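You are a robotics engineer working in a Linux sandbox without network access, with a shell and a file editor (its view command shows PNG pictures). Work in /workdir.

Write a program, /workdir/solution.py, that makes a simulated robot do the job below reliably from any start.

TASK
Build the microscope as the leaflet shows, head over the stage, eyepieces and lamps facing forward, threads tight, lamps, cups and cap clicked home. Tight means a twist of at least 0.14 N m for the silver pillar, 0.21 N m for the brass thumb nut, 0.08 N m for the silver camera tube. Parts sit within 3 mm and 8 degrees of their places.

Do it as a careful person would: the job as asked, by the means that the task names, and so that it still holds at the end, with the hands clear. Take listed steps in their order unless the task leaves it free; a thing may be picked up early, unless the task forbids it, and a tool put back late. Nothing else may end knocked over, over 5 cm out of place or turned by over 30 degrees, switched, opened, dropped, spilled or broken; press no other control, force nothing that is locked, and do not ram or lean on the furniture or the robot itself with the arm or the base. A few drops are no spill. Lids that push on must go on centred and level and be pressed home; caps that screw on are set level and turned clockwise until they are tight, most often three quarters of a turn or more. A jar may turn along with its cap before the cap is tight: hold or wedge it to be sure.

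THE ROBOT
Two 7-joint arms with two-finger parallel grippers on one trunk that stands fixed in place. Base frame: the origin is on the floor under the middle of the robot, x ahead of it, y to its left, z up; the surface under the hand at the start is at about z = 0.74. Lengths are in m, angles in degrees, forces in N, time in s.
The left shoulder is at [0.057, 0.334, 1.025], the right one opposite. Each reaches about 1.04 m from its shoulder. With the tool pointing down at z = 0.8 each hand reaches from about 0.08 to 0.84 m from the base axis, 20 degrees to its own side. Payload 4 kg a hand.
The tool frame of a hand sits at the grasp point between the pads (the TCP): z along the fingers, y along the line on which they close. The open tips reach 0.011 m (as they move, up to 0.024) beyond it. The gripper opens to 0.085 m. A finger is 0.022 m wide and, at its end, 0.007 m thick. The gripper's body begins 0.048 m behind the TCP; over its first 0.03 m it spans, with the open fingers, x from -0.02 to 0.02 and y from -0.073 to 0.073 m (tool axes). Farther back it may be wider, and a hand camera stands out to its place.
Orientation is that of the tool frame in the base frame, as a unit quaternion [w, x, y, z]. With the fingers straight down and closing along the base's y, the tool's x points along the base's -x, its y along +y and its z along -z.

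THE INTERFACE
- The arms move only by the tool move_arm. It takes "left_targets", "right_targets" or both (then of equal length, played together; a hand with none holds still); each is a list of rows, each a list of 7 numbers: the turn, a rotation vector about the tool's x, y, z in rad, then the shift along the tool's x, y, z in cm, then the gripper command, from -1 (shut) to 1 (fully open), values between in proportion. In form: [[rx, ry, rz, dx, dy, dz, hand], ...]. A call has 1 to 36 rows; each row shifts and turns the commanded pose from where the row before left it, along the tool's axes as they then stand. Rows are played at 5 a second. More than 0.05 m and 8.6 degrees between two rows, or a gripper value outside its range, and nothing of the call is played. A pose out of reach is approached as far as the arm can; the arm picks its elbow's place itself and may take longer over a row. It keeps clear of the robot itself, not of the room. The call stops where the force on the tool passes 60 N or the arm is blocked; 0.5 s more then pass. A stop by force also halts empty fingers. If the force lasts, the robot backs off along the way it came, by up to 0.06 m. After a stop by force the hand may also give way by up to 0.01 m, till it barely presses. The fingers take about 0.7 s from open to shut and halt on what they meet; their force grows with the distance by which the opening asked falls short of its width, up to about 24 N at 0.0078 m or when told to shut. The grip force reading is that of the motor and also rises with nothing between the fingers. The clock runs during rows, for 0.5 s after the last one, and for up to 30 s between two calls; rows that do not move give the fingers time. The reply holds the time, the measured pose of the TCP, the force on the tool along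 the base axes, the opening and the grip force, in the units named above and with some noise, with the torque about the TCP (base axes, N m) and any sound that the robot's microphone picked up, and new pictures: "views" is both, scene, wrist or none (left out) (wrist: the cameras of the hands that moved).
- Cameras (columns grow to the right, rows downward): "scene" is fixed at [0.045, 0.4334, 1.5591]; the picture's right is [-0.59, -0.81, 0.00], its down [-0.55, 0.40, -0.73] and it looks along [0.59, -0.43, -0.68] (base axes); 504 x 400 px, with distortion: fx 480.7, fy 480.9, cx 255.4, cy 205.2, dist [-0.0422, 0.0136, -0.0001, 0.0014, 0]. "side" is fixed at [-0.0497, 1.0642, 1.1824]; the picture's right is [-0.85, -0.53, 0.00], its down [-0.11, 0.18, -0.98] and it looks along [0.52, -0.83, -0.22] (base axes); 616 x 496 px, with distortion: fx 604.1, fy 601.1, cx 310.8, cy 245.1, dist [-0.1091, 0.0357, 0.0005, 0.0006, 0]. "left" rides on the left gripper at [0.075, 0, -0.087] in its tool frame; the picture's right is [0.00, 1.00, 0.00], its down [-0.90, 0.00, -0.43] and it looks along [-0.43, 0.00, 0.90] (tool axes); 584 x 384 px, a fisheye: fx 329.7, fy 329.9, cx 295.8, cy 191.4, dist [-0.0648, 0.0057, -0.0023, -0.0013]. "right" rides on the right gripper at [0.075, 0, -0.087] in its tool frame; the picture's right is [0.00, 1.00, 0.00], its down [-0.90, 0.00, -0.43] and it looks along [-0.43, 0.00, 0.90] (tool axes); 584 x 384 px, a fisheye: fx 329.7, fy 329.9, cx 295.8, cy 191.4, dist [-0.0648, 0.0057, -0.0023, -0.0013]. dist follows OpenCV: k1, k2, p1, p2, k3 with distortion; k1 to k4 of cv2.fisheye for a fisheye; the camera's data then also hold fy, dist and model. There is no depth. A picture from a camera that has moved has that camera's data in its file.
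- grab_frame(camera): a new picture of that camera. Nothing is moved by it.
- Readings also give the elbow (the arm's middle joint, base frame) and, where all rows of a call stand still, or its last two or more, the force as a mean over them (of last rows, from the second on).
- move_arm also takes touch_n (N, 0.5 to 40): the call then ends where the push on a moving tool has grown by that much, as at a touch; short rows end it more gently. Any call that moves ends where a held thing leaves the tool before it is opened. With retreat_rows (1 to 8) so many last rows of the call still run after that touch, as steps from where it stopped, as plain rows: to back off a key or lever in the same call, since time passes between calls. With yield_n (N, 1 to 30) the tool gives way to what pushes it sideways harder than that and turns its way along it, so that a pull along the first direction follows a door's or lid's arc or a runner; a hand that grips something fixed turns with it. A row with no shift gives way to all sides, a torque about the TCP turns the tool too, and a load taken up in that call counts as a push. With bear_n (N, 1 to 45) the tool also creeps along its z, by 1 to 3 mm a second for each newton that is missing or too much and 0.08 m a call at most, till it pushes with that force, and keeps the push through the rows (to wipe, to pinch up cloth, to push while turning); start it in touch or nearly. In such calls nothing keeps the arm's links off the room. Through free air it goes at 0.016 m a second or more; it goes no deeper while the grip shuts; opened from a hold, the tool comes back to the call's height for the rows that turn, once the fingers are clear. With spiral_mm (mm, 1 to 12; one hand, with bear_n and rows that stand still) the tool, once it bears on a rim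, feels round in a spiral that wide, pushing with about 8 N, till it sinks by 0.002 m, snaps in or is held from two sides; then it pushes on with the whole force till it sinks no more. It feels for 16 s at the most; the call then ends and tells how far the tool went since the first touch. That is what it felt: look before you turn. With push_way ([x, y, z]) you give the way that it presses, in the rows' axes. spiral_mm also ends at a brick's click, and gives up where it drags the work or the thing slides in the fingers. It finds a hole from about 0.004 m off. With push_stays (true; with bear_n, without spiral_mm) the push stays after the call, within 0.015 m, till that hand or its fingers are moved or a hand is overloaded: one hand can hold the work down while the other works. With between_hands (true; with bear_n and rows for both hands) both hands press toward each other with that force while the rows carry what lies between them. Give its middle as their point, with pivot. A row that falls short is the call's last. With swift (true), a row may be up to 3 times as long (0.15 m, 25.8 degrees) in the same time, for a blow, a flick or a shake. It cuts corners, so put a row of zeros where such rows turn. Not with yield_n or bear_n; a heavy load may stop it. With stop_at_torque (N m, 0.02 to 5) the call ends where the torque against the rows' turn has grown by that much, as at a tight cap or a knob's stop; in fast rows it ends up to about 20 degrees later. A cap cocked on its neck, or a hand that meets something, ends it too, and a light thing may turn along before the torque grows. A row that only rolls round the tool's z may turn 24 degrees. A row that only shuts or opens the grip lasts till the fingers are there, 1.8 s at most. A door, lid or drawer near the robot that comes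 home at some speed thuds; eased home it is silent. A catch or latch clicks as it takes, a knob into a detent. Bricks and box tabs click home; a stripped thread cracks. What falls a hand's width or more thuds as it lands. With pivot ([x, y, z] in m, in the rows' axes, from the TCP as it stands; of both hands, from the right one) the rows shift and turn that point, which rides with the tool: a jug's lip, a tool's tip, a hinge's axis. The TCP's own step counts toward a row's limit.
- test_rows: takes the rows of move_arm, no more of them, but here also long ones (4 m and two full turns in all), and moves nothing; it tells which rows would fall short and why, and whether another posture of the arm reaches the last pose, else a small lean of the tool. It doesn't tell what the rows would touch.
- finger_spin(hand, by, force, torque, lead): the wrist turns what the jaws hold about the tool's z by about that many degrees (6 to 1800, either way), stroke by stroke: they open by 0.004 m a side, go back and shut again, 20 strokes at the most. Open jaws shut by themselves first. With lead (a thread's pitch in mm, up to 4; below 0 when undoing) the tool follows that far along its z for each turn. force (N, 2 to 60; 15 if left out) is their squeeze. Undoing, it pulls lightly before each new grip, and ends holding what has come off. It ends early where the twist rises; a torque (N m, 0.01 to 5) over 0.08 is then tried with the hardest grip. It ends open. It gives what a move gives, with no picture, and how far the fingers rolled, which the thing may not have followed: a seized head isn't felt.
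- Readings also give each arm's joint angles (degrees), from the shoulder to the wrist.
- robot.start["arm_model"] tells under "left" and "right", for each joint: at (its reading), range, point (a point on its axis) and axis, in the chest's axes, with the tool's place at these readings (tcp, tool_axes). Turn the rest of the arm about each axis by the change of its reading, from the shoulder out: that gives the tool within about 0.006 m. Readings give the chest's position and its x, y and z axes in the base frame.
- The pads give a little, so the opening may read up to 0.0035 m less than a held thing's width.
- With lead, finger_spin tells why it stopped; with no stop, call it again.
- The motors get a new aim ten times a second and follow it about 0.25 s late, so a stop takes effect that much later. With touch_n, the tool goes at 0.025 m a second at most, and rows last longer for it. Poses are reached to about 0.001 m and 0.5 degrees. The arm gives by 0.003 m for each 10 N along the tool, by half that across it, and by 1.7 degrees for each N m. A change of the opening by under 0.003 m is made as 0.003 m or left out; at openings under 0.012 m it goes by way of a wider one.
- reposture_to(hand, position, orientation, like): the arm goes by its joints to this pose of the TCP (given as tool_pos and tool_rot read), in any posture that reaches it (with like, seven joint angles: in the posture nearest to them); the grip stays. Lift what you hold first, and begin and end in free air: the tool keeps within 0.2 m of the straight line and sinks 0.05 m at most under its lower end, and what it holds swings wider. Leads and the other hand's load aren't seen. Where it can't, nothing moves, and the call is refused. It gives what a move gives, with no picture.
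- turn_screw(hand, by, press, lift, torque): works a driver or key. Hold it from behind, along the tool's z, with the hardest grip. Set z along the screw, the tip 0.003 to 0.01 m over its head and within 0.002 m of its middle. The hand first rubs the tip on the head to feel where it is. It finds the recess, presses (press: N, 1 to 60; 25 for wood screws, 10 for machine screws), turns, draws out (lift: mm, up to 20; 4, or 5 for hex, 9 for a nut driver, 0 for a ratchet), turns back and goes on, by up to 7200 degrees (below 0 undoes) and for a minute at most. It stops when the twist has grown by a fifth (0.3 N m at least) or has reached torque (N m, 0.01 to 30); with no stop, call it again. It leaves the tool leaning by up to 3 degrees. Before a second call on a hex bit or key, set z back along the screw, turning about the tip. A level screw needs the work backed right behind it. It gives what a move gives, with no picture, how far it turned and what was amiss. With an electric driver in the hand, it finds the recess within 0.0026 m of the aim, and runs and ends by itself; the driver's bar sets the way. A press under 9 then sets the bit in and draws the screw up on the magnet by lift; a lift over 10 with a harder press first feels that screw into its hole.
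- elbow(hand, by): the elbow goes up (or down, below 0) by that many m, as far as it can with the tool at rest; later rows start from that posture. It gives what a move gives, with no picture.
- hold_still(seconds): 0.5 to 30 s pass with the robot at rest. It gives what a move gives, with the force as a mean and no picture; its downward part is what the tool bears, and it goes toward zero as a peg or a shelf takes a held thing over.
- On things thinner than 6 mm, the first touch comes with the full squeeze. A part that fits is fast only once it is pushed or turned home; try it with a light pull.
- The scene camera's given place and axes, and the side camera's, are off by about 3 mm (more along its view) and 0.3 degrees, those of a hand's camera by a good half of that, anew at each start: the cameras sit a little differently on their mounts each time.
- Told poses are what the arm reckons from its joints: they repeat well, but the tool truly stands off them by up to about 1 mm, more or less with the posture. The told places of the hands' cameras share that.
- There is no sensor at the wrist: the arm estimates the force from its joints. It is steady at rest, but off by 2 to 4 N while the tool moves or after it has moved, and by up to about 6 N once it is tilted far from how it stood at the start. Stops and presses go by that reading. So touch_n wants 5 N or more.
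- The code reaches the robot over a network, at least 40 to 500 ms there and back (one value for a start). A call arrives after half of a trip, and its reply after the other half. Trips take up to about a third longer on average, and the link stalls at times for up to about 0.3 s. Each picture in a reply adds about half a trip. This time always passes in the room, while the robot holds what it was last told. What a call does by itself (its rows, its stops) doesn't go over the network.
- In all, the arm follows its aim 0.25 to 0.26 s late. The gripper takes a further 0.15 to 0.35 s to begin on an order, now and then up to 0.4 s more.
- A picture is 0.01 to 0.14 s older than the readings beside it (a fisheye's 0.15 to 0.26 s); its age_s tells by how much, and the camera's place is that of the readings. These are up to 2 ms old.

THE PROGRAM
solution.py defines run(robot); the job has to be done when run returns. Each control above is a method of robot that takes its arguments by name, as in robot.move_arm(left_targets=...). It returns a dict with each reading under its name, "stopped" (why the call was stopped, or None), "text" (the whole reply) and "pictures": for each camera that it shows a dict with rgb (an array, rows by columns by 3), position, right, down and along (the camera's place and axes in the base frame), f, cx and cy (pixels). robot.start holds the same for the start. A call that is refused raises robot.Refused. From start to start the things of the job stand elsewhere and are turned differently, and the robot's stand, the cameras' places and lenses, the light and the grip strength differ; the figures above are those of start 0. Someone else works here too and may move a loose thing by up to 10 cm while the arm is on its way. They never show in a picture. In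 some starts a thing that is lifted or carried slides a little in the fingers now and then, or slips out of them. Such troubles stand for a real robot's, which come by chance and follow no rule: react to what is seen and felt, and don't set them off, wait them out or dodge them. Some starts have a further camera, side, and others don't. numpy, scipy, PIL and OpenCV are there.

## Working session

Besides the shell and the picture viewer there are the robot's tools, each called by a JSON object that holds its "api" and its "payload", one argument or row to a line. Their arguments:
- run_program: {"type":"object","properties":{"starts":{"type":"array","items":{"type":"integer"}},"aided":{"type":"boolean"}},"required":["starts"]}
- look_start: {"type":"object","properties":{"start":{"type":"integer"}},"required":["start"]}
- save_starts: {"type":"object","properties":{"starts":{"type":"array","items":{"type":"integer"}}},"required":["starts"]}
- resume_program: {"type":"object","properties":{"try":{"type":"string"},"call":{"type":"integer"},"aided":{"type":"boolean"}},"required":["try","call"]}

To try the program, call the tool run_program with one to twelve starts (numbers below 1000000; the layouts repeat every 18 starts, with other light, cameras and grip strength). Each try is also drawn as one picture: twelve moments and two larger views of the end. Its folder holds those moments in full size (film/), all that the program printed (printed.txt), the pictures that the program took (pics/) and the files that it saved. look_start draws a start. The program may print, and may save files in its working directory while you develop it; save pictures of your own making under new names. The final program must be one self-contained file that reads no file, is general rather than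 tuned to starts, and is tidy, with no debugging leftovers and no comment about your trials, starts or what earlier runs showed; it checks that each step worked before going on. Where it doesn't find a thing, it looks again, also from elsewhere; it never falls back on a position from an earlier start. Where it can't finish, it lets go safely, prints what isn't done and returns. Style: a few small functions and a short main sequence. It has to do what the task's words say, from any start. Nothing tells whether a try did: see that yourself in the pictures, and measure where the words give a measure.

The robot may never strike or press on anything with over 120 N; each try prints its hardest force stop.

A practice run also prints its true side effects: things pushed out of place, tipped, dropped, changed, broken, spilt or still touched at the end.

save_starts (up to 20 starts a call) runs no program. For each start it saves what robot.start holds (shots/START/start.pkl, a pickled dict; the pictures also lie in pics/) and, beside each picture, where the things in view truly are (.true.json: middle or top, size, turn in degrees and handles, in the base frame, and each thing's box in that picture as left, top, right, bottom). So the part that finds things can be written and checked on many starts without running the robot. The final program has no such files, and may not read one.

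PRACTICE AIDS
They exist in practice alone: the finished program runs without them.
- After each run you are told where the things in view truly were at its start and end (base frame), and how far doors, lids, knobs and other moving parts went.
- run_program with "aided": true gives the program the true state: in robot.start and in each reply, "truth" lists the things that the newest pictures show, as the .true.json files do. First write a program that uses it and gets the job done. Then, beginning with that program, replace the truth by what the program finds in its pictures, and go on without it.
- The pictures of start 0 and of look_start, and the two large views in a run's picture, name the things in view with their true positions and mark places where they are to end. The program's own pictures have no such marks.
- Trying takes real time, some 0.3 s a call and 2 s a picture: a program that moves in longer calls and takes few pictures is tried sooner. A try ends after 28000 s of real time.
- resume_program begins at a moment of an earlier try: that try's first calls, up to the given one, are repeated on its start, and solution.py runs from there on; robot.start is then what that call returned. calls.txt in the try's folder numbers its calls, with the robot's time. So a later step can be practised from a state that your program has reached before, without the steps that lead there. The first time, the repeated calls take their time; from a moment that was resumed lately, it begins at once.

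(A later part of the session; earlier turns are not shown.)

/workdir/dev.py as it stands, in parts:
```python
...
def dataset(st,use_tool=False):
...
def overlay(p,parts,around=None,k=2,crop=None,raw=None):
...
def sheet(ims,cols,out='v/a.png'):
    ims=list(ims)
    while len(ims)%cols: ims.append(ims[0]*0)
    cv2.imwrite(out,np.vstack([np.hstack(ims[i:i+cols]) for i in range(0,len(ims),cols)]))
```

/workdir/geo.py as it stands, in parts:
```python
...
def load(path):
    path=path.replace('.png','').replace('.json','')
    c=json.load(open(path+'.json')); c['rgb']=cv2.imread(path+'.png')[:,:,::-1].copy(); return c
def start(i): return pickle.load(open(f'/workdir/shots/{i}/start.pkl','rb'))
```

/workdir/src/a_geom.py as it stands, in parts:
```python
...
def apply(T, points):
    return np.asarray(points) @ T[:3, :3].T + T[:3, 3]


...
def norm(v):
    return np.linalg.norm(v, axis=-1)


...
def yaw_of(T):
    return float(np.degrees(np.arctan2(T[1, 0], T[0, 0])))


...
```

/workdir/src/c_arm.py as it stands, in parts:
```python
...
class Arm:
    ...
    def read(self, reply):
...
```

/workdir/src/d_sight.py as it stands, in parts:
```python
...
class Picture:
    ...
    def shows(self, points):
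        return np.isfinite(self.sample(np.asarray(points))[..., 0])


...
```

```bash
cd /workdir && cat dev.py t13.py t15.py e13.py par.sh mont.py geo.py
```

```text
import pickle,time,types,glob,sys,geo
exec(''.join(open(f).read() for f in sorted(glob.glob('/workdir/src/[a-z]_*.py'))))
np.set_printoptions(precision=2,suppress=True,linewidth=220)
NAMES={'microscope base':'base','black stage plate':'plate','stage clip':'clip','blue spacer sleeve':'sleeve','red thrust ring':'ring','focus arm':'focus arm','steel washer':'washer','microscope head':'head','green eyepiece camera':'camera','eyepiece':'eyepiece','spot lamp':'lamp','silver pillar':'pillar','brass thumb nut':'nut'}
STARTS=[0,1,2,3,5,6,7,8,10,12,14,16]
def truth_parts(truth):
    out=[]
    for t in truth:
        k=NAMES.get(t['name'])
        if k in (None,'plate','clip','washer','lamp'): continue
        T=pose(*t['centre'][:2],TABLE,t['yaw']-90)
        if k=='ring':
            tray=Part('tray',T); out+=[tray]+[Part(n,T@p,tray) for n,p in ON_TRAY]
        elif k=='pillar': foot=Part('foot',T); out+=[foot,Part(k,T@at(z=8),foot)]
        else: out.append(Part(k,T@at({'focus arm':-64.5,'head':-8}.get(k,0))))
    return out
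def dataset(st,use_tool=False):
    log=pickle.load(open(f'/workdir/runs/019_start{st}/log.pkl','rb')); R=types.SimpleNamespace(start=geo.start(st))
    arms={s:Arm(R,s) for s in ('left','right')}; pics=[]
    for l in log:
        A=arms[l['side']]; O=arms['left' if l['side']=='right' else 'right']
        A.T,A.q=l['T'],l['q']; O.T,O.q=O.rest,O.rest_joints
        p=Picture(l['pic'],A,placed(hand_shape(OPEN),A.T)+O.body()); p.raw=l['pic']['rgb']
        if use_tool: p.told=A.T@LENS_PLACE
        pics.append(p)
    import json
    truth=json.load(open(f'/workdir/shots/{st}/pics/000_scene.true.json'))['things']
    for l in log:
        for t in l['truth']:
            if not any(t['name']==u['name'] and norm(np.subtract(t['centre'],u['centre']))<0.005 for u in truth): truth.append(t)
    return arms,pics,truth_parts(truth)
def overlay(p,parts,around=None,k=2,crop=None,raw=None):
    im=np.nan_to_num(p.rgb,nan=0) if raw is None else raw
    im=cv2.resize((255*(im/255.)**0.7).astype(np.uint8)[:,:,::-1],None,fx=k,fy=k,interpolation=cv2.INTER_CUBIC)
    scene=(around or TABLE_TOP)+[s for q in parts for s in q.scene()]
    for q in parts:
        e=Edges(p,q,scene,3); o,m=e.match(np.zeros(len(e.points)),0.8)
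        for uv,mm in zip(p.project(e.points),m):
            u,v=np.round((uv+.5)*k-.5).astype(int); cv2.circle(im,(int(u),int(v)),1 if k>2 else 0,(0,255,0) if mm>0.5 else (0,255,255) if mm>0.2 else (0,0,255),-1)
    if crop is not None:
        c,r=crop; u,v=np.round(p.project(np.array([c]))[0]*k).astype(int); r=int(r*k); im=cv2.copyMakeBorder(im,r,r,r,r,0); u=np.clip(u,0,584*k); v=np.clip(v,0,384*k); im=im[v:v+2*r,u:u+2*r]
    return im
def sheet(ims,cols,out='v/a.png'):
    ims=list(ims)
    while len(ims)%cols: ims.append(ims[0]*0)
    cv2.imwrite(out,np.vstack([np.hstack(ims[i:i+cols]) for i in range(0,len(ims),cols)]))
from dev import *
def kit(kind):
    root=Part(kind,pose(0.6,0,TABLE))
    return [root]+[Part(k,root.T@p,root) for k,p in {'tray':ON_TRAY,'foot':[('pillar',at(z=8))]}.get(kind,[])]
out={}
for st in [int(a) for a in sys.argv[1:]] or STARTS:
    arms,pics,truth=dataset(st); found=[]; line=''; rest=[p for i,p in enumerate(pics) if i%8<6]; t0=time.time()
    for kind in ('base','tray','leaflet','head','focus arm','foot','sleeve','camera','nut','eyepiece','eyepiece','cup','cup','tube','cap'):
        t=time.time(); parts=kit(kind); root=parts[0]
        turns={'leaflet':[-4,0,4]}.get(kind,np.arange(0,360,15) if kind in ('base','tray','head','focus arm') else [0])
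        cands=search(rest,parts,(0.7 if kind=='leaflet' else 0.3,-0.68),(1.0,0.62),turns); res=[]; around=TABLE_TOP+[s for q in found for s in q.scene()]; t1=time.time()
        for T in cands:
            root.put(T,None); near=sorted([p for p in rest if p.shows(apply(T,skin(SHAPES[kind]))).mean()>0.15],key=lambda p:norm(p.eye-T[:3,3]))[:4]
            res.append((fit(near,parts,around,[(root,pose(*T[:3,3]),freedom((5,5,0),(0,0,5)))],reaches=(9,5)) if near else 0,root.T))
        k=int(np.argmax([r[0] for r in res])); root.put(res[k][1],None); found+=parts
        other=max([r[0] for r in res if gap(r[1],root.T)>0.01 or abs(wrap(yaw_of(r[1])-yaw_of(root.T)))>20 and len(turns)>1]+[0])
        tr=[p for p in truth if p.kind==kind]; err=min([gap(p.T,root.T)*1000 for p in tr]+[99]) if tr else -1
        line+=f' {kind[:4]} {k}:{search.last[k]*100:.0f}/{np.delete(search.last,k).max()*100:.0f},{res[k][0]*100:.0f}/{other*100:.0f}'+(f' ERR{err:.0f}' if err>3 else '')+(str(root.T[:2,3].round(2)) if kind=='leaflet' else '')
        if kind=='tray': fit(pics,found,TABLE_TOP,[(p,p.T,freedom((3,3,0),(0,0,2))) for p in found if p.parent is None],list(arms.values()),reaches=(12,6,3))
        rest=[p.blanked([s for q in parts for s in q.scene()]) for p in rest]
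    print(st,round(time.time()-t0),line,flush=True)
    pickle.dump(({s:a.mount for s,a in arms.items()},[(p.kind,p.T) for p in found]),open(f'v/found{st}.pkl','wb'))
from dev import *
ims=[]
for st in [int(a) for a in sys.argv[1:]]:
    arms,pics,truth=dataset(st); m,found=pickle.load(open(f'v/found{st}.pkl','rb'))
    for s in arms: arms[s].mount=m[s]
    found=[Part(k,T) for k,T in found if k!='leaflet']; around=TABLE_TOP+[s for q in found for s in q.scene()]
    rest=[p.blanked(around[1:]) for i,p in enumerate(pics) if i%8<6]
    root=Part('leaflet',pose(.6,0,TABLE)); res=[]
    cands=search(rest,[root],(0.8,-0.5),(0.9,0.4),[0],8)
    for T,l in zip(cands,search.last):
        root.put(T,None); near=sorted([p for p in rest if p.shows(apply(T,skin(SHAPES['leaflet']))).mean()>0.1],key=lambda p:norm(p.eye-T[:3,3]))[:6]
        res.append((round(fit(near,[root],around,[(root,pose(*T[:3,3]),freedom((9,9,0),(0,0,2)))],reaches=(16,9,5)),2),round(l,2),*root.T[:2,3].round(3).tolist(),round(yaw_of(root.T))))
    print(st,[tuple(map(float,r)) for r in sorted(res)[::-1][:3]])
    r=max(res); root.put(pose(r[2],r[3],TABLE,r[4]),None)
    if st in (0,1,6): ims+=[overlay(pics[i],[root],k=1,raw=pics[i].raw) for i in (5,10,13)]
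if ims: sheet(ims,3)
import pickle
class Picture:
    def __init__(s,p,arm): s.p=p
def view_pose(x,y,yaw,z=0.98):
    return pose(x,y,z,yaw)@pose(pitch=25.5)@DOWN
def best(A,G):
    ways=[steps(A.T,G,long_way=l) for l in (False,True)]
    res=[A.follow(A.q,w[None]) for w in ways]
    k=int(np.argmin([r[2].max() for r in res])); return ways[k],res[k]
def spots(s): return [view_pose(x,y*s,yaw*s) for x,y,yaw in ((0.46,0.42,-90),(0.67,0.42,-90),(0.67,0.27,90),(0.46,0.25,90),(0.46,0.06,90),(0.66,0.09,90))]
def run(robot):
    log=[]; base=[t for t in robot.start['truth'] if 'base' in t['name']][0]
    B=pose(*base['centre'][:2],TABLE,base['yaw']-90)
    for side,sg in (('right',-1),('left',1)):
        A=Arm(robot,side)
        A.go(shifted(A.T,[0,0,max(0.001,1.03-A.T[2,3])])); A.sweep(best(A,A.rest)[0])
    for side,sg in (('left',1),('right',-1)):
        A=Arm(robot,side); A.read(robot.hold_still(seconds=0.5))
        x,y=B[:2,3]; x=min(x,0.58)
        near=[pose(x,y,z,yaw*sg)@DOWN for z,yaw in ((0.95,90),(0.865,90),(0.865,-90),(0.97,-90))]
        for n,G in enumerate(spots(sg)+near):
            w,res=best(A,G)
            try: A.sweep(w)
            except Trouble as e: print(e,n)
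            if n in (6,9): continue
            A.go(G)
            r=robot.grab_frame(camera=side)
            log.append(dict(side=side,T=A.T,q=A.q,pred=res[0][0,-1],strain=res[2].max(),pic=r['pictures'][side],truth=r.get('truth')))
        A.sweep(best(A,A.rest)[0])
    pickle.dump(log,open('log.pkl','wb'))
#!/bin/bash
export OMP_NUM_THREADS=1 OPENBLAS_NUM_THREADS=1
python3 $1 $2 > v/o1.txt 2>&1 & python3 $1 $3 > v/o2.txt 2>&1; wait; cat v/o1.txt v/o2.txt
import sys,glob,cv2,numpy as np
def montage(fs,out,cols=3,k=1.0,rot=True,crop=None):
    ims=[]
    for f in fs:
        im=cv2.imread(f)
        if rot and ('left' in f or 'right' in f): im=cv2.rotate(im,cv2.ROTATE_180)
        if crop: im=im[crop[1]:crop[3],crop[0]:crop[2]]
        im=cv2.resize(im,None,fx=k,fy=k,interpolation=cv2.INTER_CUBIC)
        if ims: im=cv2.resize(im,ims[0].shape[1::-1])
        cv2.putText(im,f.split('/')[-1][:-4],(4,14),0,0.5,(0,255,255),1); ims.append(im)
    while len(ims)%cols: ims.append(ims[0]*0)
    cv2.imwrite(out,np.vstack([np.hstack(ims[i:i+cols]) for i in range(0,len(ims),cols)]))
if __name__=='__main__':
    d=glob.glob(f'runs/{int(sys.argv[1]):03d}_*')[0]
    fs=[f for f in sorted(glob.glob(d+'/pics/*.png')) if '/000_' not in f]
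    a,b=int(sys.argv[2]),int(sys.argv[3])
    print(len(fs))
    montage(fs[a:b],sys.argv[4] if len(sys.argv)>4 else 'v/a.png',k=float(sys.argv[5]) if len(sys.argv)>5 else 1.0,cols=int(sys.argv[6]) if len(sys.argv)>6 else 3)
import numpy as np, cv2, json, pickle
def rays(cam, uv):
    uv=np.asarray(uv,float).reshape(-1,1,2)
    K=np.array([[cam['f'],0,cam['cx']],[0,cam['fy'],cam['cy']],[0,0,1]])
    d=np.array(cam['dist'],float)
    if cam['model']=='fisheye': n=cv2.fisheye.undistortPoints(uv,K,d)
    else: n=cv2.undistortPoints(uv,K,d)
    n=n.reshape(-1,2)
    A=np.array([cam['right'],cam['down'],cam['along']])
    r=np.c_[n,np.ones(len(n))]@A
    return r/np.linalg.norm(r,axis=1,keepdims=True)
def project(cam,P):
    P=np.asarray(P,float).reshape(-1,3)
    A=np.array([cam['right'],cam['down'],cam['along']])
    q=(P-np.array(cam['position']))@A.T
    d=cam['dist']
    if cam['model']=='fisheye':
        r=np.hypot(q[:,0],q[:,1])+1e-12; t=np.arctan2(r,q[:,2]); t2=t*t
        s=t*(1+t2*(d[0]+t2*(d[1]+t2*(d[2]+t2*d[3]))))/r
        x,y=q[:,0]*s,q[:,1]*s
    else:
        a,b=q[:,0]/q[:,2],q[:,1]/q[:,2]; r2=a*a+b*b; k=1+r2*(d[0]+r2*(d[1]+r2*d[4]))
        x=a*k+2*d[2]*a*b+d[3]*(r2+2*a*a); y=b*k+d[2]*(r2+2*b*b)+2*d[3]*a*b
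    return np.c_[cam['f']*x+cam['cx'],cam['fy']*y+cam['cy']]
def onplane(cam,uv,z):
    r=rays(cam,uv); p=np.array(cam['position'])
    return p+r*((z-p[2])/r[:,2])[:,None]
def tri(obs):
    A=np.zeros((3,3)); b=np.zeros(3)
    for cam,uv in obs:
        r=rays(cam,uv)[0]; M=np.eye(3)-np.outer(r,r); A+=M; b+=M@np.array(cam['position'])
    return np.linalg.solve(A,b)
def load(path):
    path=path.replace('.png','').replace('.json','')
    c=json.load(open(path+'.json')); c['rgb']=cv2.imread(path+'.png')[:,:,::-1].copy(); return c
def start(i): return pickle.load(open(f'/workdir/shots/{i}/start.pkl','rb'))
```

View /workdir/start0/pics/000_scene.png

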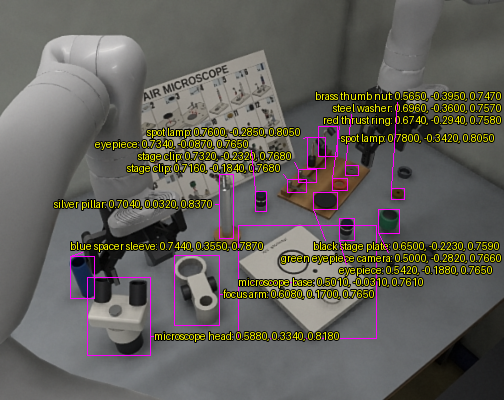

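```bash
cd /workdir && cat lib1.py | head -150; cat e12.py e11.py e10.py; python3 - <<'E'
import pickle,numpy as np
exec(open('src/a_geom.py').read())
for st in [0,1,2,3,5,6,7,8,10,12,14,16]:
    m,f=pickle.load(open(f'v/found{st}.pkl','rb'))
    print(st,' '.join(f'{k[:4]}({T[0,3]:.2f},{T[1,3]:.2f}'+(f',{yaw_of(T):.0f}' if k in('base','tray','head','focus arm') else '')+')' for k,T in f if k not in('plate','ring','washer','clip','lamp','foot')))
E
```

```text
DOWN=pose(0,0,0,0,180,0)
def tool(p,yaw=0,tilt=0,flip=0):
    T=pose(0,0,0,yaw)@pose(0,0,0,0,-tilt)@pose(0,0,0,flip)@DOWN; T[:3,3]=p; return T
def grip_for(w): return float(np.clip(2*w/0.085-1,-1,1))
class Arm:
    def __init__(s,robot,hand):
        s.robot,s.hand=robot,hand; s.take(robot.start); s.g=1.0 if s.width>0.08 else -1.0
    def take(s,r):
        s.r=r; q=r[s.hand+'_tool_rot']; s.T=np.eye(4); s.T[:3,:3]=Rotation.from_quat([q[1],q[2],q[3],q[0]]).as_matrix(); s.T[:3,3]=r[s.hand+'_tool_pos']
        s.width=r[s.hand+'_gripper_width']; s.F=np.array(r[s.hand+'_contact_force']); s.p=s.T[:3,3].copy()
    def rows(s,T,step=0.04,ang=8.0,n=1):
        rv=Rotation.from_matrix(s.T[:3,:3].T@T[:3,:3]).as_rotvec(); d=T[:3,3]-s.p
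        n=int(max(n,np.ceil(np.linalg.norm(d)/step),np.ceil(np.degrees(np.linalg.norm(rv))/ang)))
        out=[]; Rk=s.T[:3,:3]
        for k in range(n):
            out.append([*map(float,rv/n),*map(float,100*Rk.T@d/n),s.g]); Rk=Rk@Rotation.from_rotvec(rv/n).as_matrix()
        return out
    def say(s,tag,T=None):
        r=s.r; h=s.hand
        extra=[l for l in r['text'].split('\n') if not l.startswith(('left_','right_','clock','chest')) and 'joints allow' not in l]
        extra=[l.replace("the force on the tool changed by as much as was asked; the commanded pose now lies on the row's line, as far along as the tool got",'touch') for l in extra]
        e='' if T is None else 'err %s %s'%(np.round(1000*(s.p-T[:3,3]),1),np.round(np.degrees(Rotation.from_matrix(s.T[:3,:3]@T[:3,:3].T).as_rotvec()),1))
        print(h[0],tag,'t',r['clock'],'p',np.round(1000*s.p,1),e,'F',r[h+'_contact_force'],'M',r[h+'_torque'],'w',round(1000*s.width,1),r[h+'_finger_force'],extra or '')
    def play(s,rows,**kw):
        while rows:
            r=s.robot.move_arm(**{s.hand+'_targets':rows[:36]},**kw); rows=rows[36:]; s.take(r)
            if r['stopped']: break
        return r
    def go(s,T,step=0.04,n=1,still=1,tag=None,**kw):
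        r=s.play(s.rows(T,step,n=n)+[[0]*6+[s.g]]*still,**kw)
        if tag or r['stopped']: s.say(tag,T)
        return r
    def exact(s,T,tag=None,**kw):
        s.go(T,**kw)
        for k in range(3):
            if gap(s.T,T)<0.0003: break
            s.go(T)
        if tag: s.say(tag,T)
    def by(s,d,**kw): return s.go(shifted(s.T,d),**kw)
    def grip(s,w,tag=None):
        s.g=grip_for(w); s.play([[0]*6+[s.g]])
        if tag: s.say(tag)
    def look(s): return s.robot.grab_frame(camera=s.hand)
    def J(s): print(s.hand,s.r[s.hand+'_joint angles'],s.r[s.hand+'_elbow'])

def tip(w): return float(np.interp(w,np.array([0,10,30,44,60,70,85])*MM,np.array([23.8,24.2,23.5,22,18.9,16.1,10.7])*MM))
def truth(robot,name):
    r=robot.grab_frame(camera='scene')
    print('TRUTH',[(t['centre'],t['yaw'],t['tilt']) for t in r.get('truth',[]) if name in t['name']])
def pick(A,T,pre,up=0.06,back=0.06):
    A.g=grip_for(pre); A.go(T@pose(0,0,-back)); A.go(T@pose(0,0,-0.01),step=0.02); A.exact(T,step=0.005); A.grip(0,'grip'); T=A.T.copy(); A.by([0,0,0.02],step=0.005,still=0); A.by([0,0,up],step=0.02,tag='lifted'); return T
def insert(A,T,way,depth,f=8,spiral=4,touch=6,slack=0.0015):
    way=np.array(way,float)
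    A.go(shifted(T,-way*(depth+0.015)),step=0.03); A.exact(shifted(T,-way*(depth+0.003)),step=0.005,tag='hover')
    A.go(shifted(T,way*0.003),step=0.002,still=0,touch_n=touch,tag='in')
    left=(T[:3,3]-A.p)@way; print('   left',round(1000*left,1))
    if left>slack and spiral:
        A.play([[0]*6+[A.g]]*5,bear_n=f,spiral_mm=spiral,push_way=list(map(float,A.T[:3,:3].T@way))); A.say('spiral',T)
        left=(T[:3,3]-A.p)@way; print('   left',round(1000*left,1))
def release(A,w,back=0.06):
    A.grip(w); A.go(A.T@pose(0,0,-back),step=0.02)
B=pose(.4754,-.0385,TABLE,175.27); TR=pose(.6586,-.2794,TABLE,180)
def P(T,x,y,z): return apply(T,np.array([x,y,z])*MM)
def press(A,way,forces,rows=6):
    for f in forces:
        A.play([[0]*6+[A.g]]*rows,bear_n=f,push_way=list(map(float,A.T[:3,:3].T@np.array(way,float)))) if False else A.play([[0]*6+[A.g]]*rows,bear_n=f)
        A.say('press %g'%f)
def push(A,way,dist,forces):
    for f in forces:
        A.go(shifted(A.T,np.array(way)*dist),step=0.001,still=0,touch_n=f,tag='push %g'%f)
B=pose(.4753,-.0361,TABLE,176.9)
def over(A,G,z=1.06):
    A.go(shifted(A.T,[0,0,max(0,z-A.p[2])])); A.go(shifted(G,[0,0,z-G[2,3]]))
def tr(robot,name,cam):
    r=robot.grab_frame(camera=cam); return [(t['name'][-6:],t['centre'][2],t['yaw']) for t in r.get('truth',[]) if any(n in t['name'] for n in name)]
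def run(robot):
    L,R=Arm(robot,'left'),Arm(robot,'right'); t0=robot.start['clock']
    if t0<300: A,names,ts,lead=L,('pillar','base'),(0.2,0.2,0.25,0.3,0.35,0.4,0.6,1.0),1.5
    elif t0<800: A,names,ts,lead=R,('nut','focus'),(0.3,0.3,0.35,0.4,0.4,0.6),1.25
    else: A,names,ts,lead=R,('tube','head'),(0.14,0.2,0.25,0.3,0.4,0.6,1.0),1.0
    for t in ts:
        r=robot.finger_spin(hand=A.hand,by=200,force=30,torque=t,lead=lead); A.take(r)
        print(t,[l for l in r['text'].split('\n') if l.startswith(('fingers','stop','heard'))],A.p[2],tr(robot,names,A.hand),tr(robot,names,'scene'))
def mz(robot,A,n=12):
    v=[]
    for k in range(n): A.take(robot.hold_still(seconds=0.5)); v.append(A.r[A.hand+'_torque'][2])
    return '%.3f +- %.3f'%(np.mean(v),np.std(v))
def tr(robot,name):
    r=robot.grab_frame(camera='right'); return [(t['centre'][2],t['yaw']) for t in r.get('truth',[]) if name in t['name']]
def curve(robot,R,name,steps,shut=True):
    if shut: R.grip(0)
    for d in steps:
        r=R.play([[0,0,np.radians(d/2),0,0,0,R.g]]*2+[[0]*6+[R.g]]*2)
        print('  roll',d,'yaw',round(yaw_of(R.T@inv(DOWN)),1),'Mz',mz(robot,R),'w',R.width,tr(robot,name) if shut else '',r.get('heard',''))
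def run(robot):
    R=Arm(robot,'right'); R.g=grip_for(0.045)
    print('air'); curve(robot,R,'nut',[0,10,10,-10,-10],False)
    print('nut'); curve(robot,R,'nut',[0,-10,-10,-10,-10,10,10,10,10,10,10,10,10,10,10,10,10])
    R.grip(0.045)
    for t in (0.3,0.4,0.5,0.7,1.0,1.4):
        r=robot.finger_spin(hand='right',by=200,force=30,torque=t,lead=1.25); R.take(r); R.say('spin %g'%t); print(tr(robot,'nut'),tr(robot,'focus'),tr(robot,'base'))
def curve(R,steps):
    R.grip(0,'grip')
    for d in steps:
        R.play([[0,0,np.radians(d),0,0,0,-1]]+[[0]*6+[-1]]*4)
        print('  roll',d,'yaw',round(yaw_of(R.T@inv(DOWN)),1),'Mz',R.r['right_torque'][2],'w',R.width)
def run(robot):
    L,R=Arm(robot,'left'),Arm(robot,'right'); R.g=grip_for(0.045); L.g=-1
    H=B@pose(.04,0,.101)
    print('tube curve'); curve(R,[0,2,2,2,2,-4,-4])
    R.grip(0.045); R.by([0,0,0.06]); R.go(tool(R.p,-177)); R.J()
    print('camera')
    T=tool([.560,-.322,TABLE+.05],-177); over(R,T,1.07); pick(R,T,0.065); R.look()
    H=shifted(H,[0,-0.001,0])
    G=tool(P(H,-11,0,147+50),-177); over(R,G,1.09); insert(R,G,-UP,0.0185); R.look(); truth(robot,'green'); release(R,0.055,0.05); truth(robot,'green'); R.look()
    E=H@pose(.035,.032,.147,0,35)@pose(0,0,-.020); way=-E[:3,2]
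    print('eyepiece')
    T=tool([.5435,-.1787,TABLE+.053],-183); over(R,T,1.07); pick(R,T,0.05); R.look()
    G=E@tool([0,0,.053],0); R.by([0,0,0.2]); R.go(G@pose(0,0,-0.06)); R.J(); insert(R,G,way,0.02); R.look(); truth(robot,'eyepiece'); release(R,0.042,0.06); truth(robot,'eyepiece'); R.look()
    print('cup')
    T=tool([.4833,-.2054,TABLE+.027],-183); R.go(shifted(T,[0,0,0.25])); pick(R,T,0.055); R.look()
    G=E@tool([0,0,.044+.027],0); R.by([0,0,0.22]); R.go(G@pose(0,0,-0.06)); insert(R,G,way,0.006,spiral=0); R.look()
    push(R,way,0.012,(10,15,20)); R.look(); release(R,0.046,0.06); R.look(); truth(robot,'head'); L.take(R.r); L.say('holding')
    R.by([0,0,0.05]); G=tool(P(B,-75,0,182+26.4),-177); R.g=grip_for(0.045); over(R,G,1.1); R.exact(G,step=0.01)
    print('nut curve'); truth(robot,'nut'); curve(R,[0,2,2,2,2,2,2,2,2]); truth(robot,'nut'); curve(R,[-3]*12); truth(robot,'nut')
0 base(0.50,-0.03,3) tray(0.67,-0.29,-161) leaf(0.84,-0.08) head(0.58,0.34,-41) focu(0.55,0.18,-14) pill(0.70,0.03) slee(0.74,0.36) came(0.50,-0.28) nut(0.56,-0.40) eyep(0.73,-0.09) eyep(0.54,-0.19) cup(0.39,-0.30) cup(0.61,-0.48) tube(0.74,0.21) cap(0.42,-0.21)
1 base(0.63,-0.08,-178) tray(0.65,-0.32,175) leaf(0.97,-0.09) head(0.72,0.32,165) focu(0.60,0.08,165) pill(0.74,0.07) slee(0.65,0.20) came(0.48,-0.28) nut(0.45,-0.19) eyep(0.47,-0.14) eyep(0.56,-0.46) cup(0.79,-0.14) cup(0.50,-0.37) tube(0.81,0.22) cap(0.68,-0.49)
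2 base(0.61,0.09,-179) tray(0.66,-0.20,-168) leaf(0.85,0.08) head(0.64,0.38,-169) focu(0.66,0.25,-176) pill(0.78,0.21) slee(0.79,0.33) came(0.46,-0.21) nut(0.53,-0.05) eyep(0.80,0.07) eyep(0.83,-0.23) cup(0.45,-0.37) cup(0.51,-0.11) tube(0.77,0.39) cap(0.60,-0.36)
3 base(0.61,0.01,176) tray(0.67,-0.25,-180) leaf(0.84,-0.09) head(0.47,0.31,156) focu(0.63,0.20,-179) pill(0.73,0.18) slee(0.87,0.20) came(0.45,-0.40) nut(0.76,-0.48) eyep(0.50,-0.28) eyep(0.59,-0.51) cup(0.86,-0.37) cup(0.57,-0.44) tube(0.76,0.42) cap(0.45,-0.16)
5 base(0.60,0.09,-174) tray(0.66,-0.14,178) leaf(0.83,0.06) head(0.44,0.28,27) focu(0.69,0.24,173) pill(0.78,0.23) slee(0.78,0.33) came(0.40,-0.25) nut(0.61,-0.32) eyep(0.36,0.02) eyep(0.55,-0.23) cup(0.45,-0.06) cup(0.76,-0.38) tube(0.69,0.40) cap(0.72,-0.31)
6 base(0.57,-0.13,2) tray(0.65,-0.36,-180) leaf(0.98,-0.07) head(0.65,0.16,113) focu(0.64,0.01,174) pill(0.74,-0.04) slee(0.43,0.11) came(0.74,-0.53) nut(0.80,-0.13) eyep(0.42,-0.29) eyep(0.46,-0.36) cup(0.58,-0.55) cup(0.43,-0.46) tube(0.82,0.25) cap(0.58,-0.30)
7 base(0.64,-0.13,178) tray(0.67,-0.37,-174) leaf(0.74,0.31) head(0.56,0.16,15) focu(0.63,0.03,-180) pill(0.78,0.07) slee(0.70,0.15) came(0.53,-0.41) nut(0.79,-0.10) eyep(0.37,-0.45) eyep(0.52,-0.26) cup(0.43,-0.09) cup(0.58,-0.50) tube(0.72,0.27) cap(0.46,-0.24)
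8 base(0.56,-0.11,-171) tray(0.66,-0.36,180) leaf(0.85,-0.14) head(0.52,0.18,-20) focu(0.58,0.06,-1) pill(0.79,0.06) slee(0.72,0.28) came(0.56,-0.45) nut(0.76,-0.15) eyep(0.65,-0.52) eyep(0.81,-0.35) cup(0.85,-0.47) cup(0.47,-0.52) tube(0.78,0.15) cap(0.55,-0.35)
10 base(0.61,0.04,-177) tray(0.61,-0.23,180) leaf(0.75,0.34) head(0.42,0.24,83) focu(0.66,0.22,179) pill(0.74,0.19) slee(0.79,0.12) came(0.65,-0.41) nut(0.79,-0.05) eyep(0.76,-0.39) eyep(0.89,-0.28) cup(0.49,-0.27) cup(0.43,-0.02) tube(0.72,0.34) cap(0.39,-0.21)
12 base(0.59,-0.09,-177) tray(0.66,-0.33,-180) leaf(0.87,-0.19) head(0.83,0.14,-82) focu(0.67,0.05,180) pill(0.77,-0.00) slee(0.70,0.18) came(0.83,-0.50) nut(0.47,-0.25) eyep(0.68,-0.49) eyep(0.57,-0.59) cup(0.53,-0.26) cup(0.42,-0.33) tube(0.57,0.19) cap(0.54,-0.43)
14 base(0.58,0.10,177) tray(0.63,-0.17,-171) leaf(0.85,0.02) head(0.66,0.43,-141) focu(0.62,0.26,179) pill(0.75,0.24) slee(0.68,0.31) came(0.53,-0.22) nut(0.80,0.16) eyep(0.61,-0.35) eyep(0.76,-0.36) cup(0.38,-0.21) cup(0.51,-0.36) tube(0.78,0.40) cap(0.81,-0.22)
16 base(0.60,0.04,-178) tray(0.67,-0.20,-179) leaf(0.96,-0.05) head(0.45,0.31,45) focu(0.70,0.25,177) pill(0.78,0.19) slee(0.79,-0.02) came(0.57,-0.19) nut(0.43,-0.10) eyep(0.57,-0.34) eyep(0.53,-0.43) cup(0.78,-0.37) cup(0.37,-0.16) tube(0.87,0.29) cap(0.45,-0.05)
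```

```bash
cd /workdir && grep -n -i -E "ring|washer|plate" e[2-9].py | cut -c1-260 | head -20; python3 - <<'E'
from dev import *
arms,pics,truth=dataset(5)
tray=[p for p in truth if p.kind=='tray'][0]
near=sorted([p for p in pics if p.shows(tray.T[None,:3,3])[0]],key=lambda p:-norm((p.eye-tray.T[:3,3])[:2]))[:3]
sheet([overlay(p,[],k=4,crop=(apply(tray.T,[0,0,0.016]),70),raw=p.raw) for p in near],3)
print(np.degrees(arms['left'].limits).T, np.degrees(arms['right'].limits).T)
print(geo.start(5).keys())
E
```

```text
e2.py:4:    print('plate')
e4.py:4:    print('ring')
e4.py:7:    R.go(shifted(G,[0,0,0.0]),step=0.002,touch_n=6,still=0,tag='down'); R.look(); truth(robot,'ring')
e4.py:8:    R.grip(0.05,'open'); truth(robot,'ring'); R.by([0,0,0.1],step=0.02); R.look(); over(R,tool([0.5,-0.3,1.05],-30))
e4.py:14:    print('washer')
e4.py:16:    G=tool(P(B,-75,0,179+22.7),0); over(R,G,1.02); insert(R,G,-UP,0.029); R.look(); truth(robot,'washer'); release(R,0.045); truth(robot,'washer')
[[-175. -126. -175.    2. -175. -117. -175.]
 [ 175.  126.  175.  145.  175.  117.  175.]] [[-175. -126. -175.    2. -175. -117. -175.]
 [ 175.  126.  175.  145.  175.  117.  175.]]
dict_keys(['stopped', 'text', 'clock', 'left_tool_pos', 'left_tool_rot', 'left_contact_force', 'left_torque', 'left_gripper_width', 'left_finger_force', 'left_joint angles', 'left_elbow', 'right_tool_pos', 'right_tool_rot', 'right_contact_force', 'right_torque', 'right_gripper_width', 'right_finger_force', 'right_joint angles', 'right_elbow', 'chest position', 'chest axes', 'pictures', 'arm_model'])
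```

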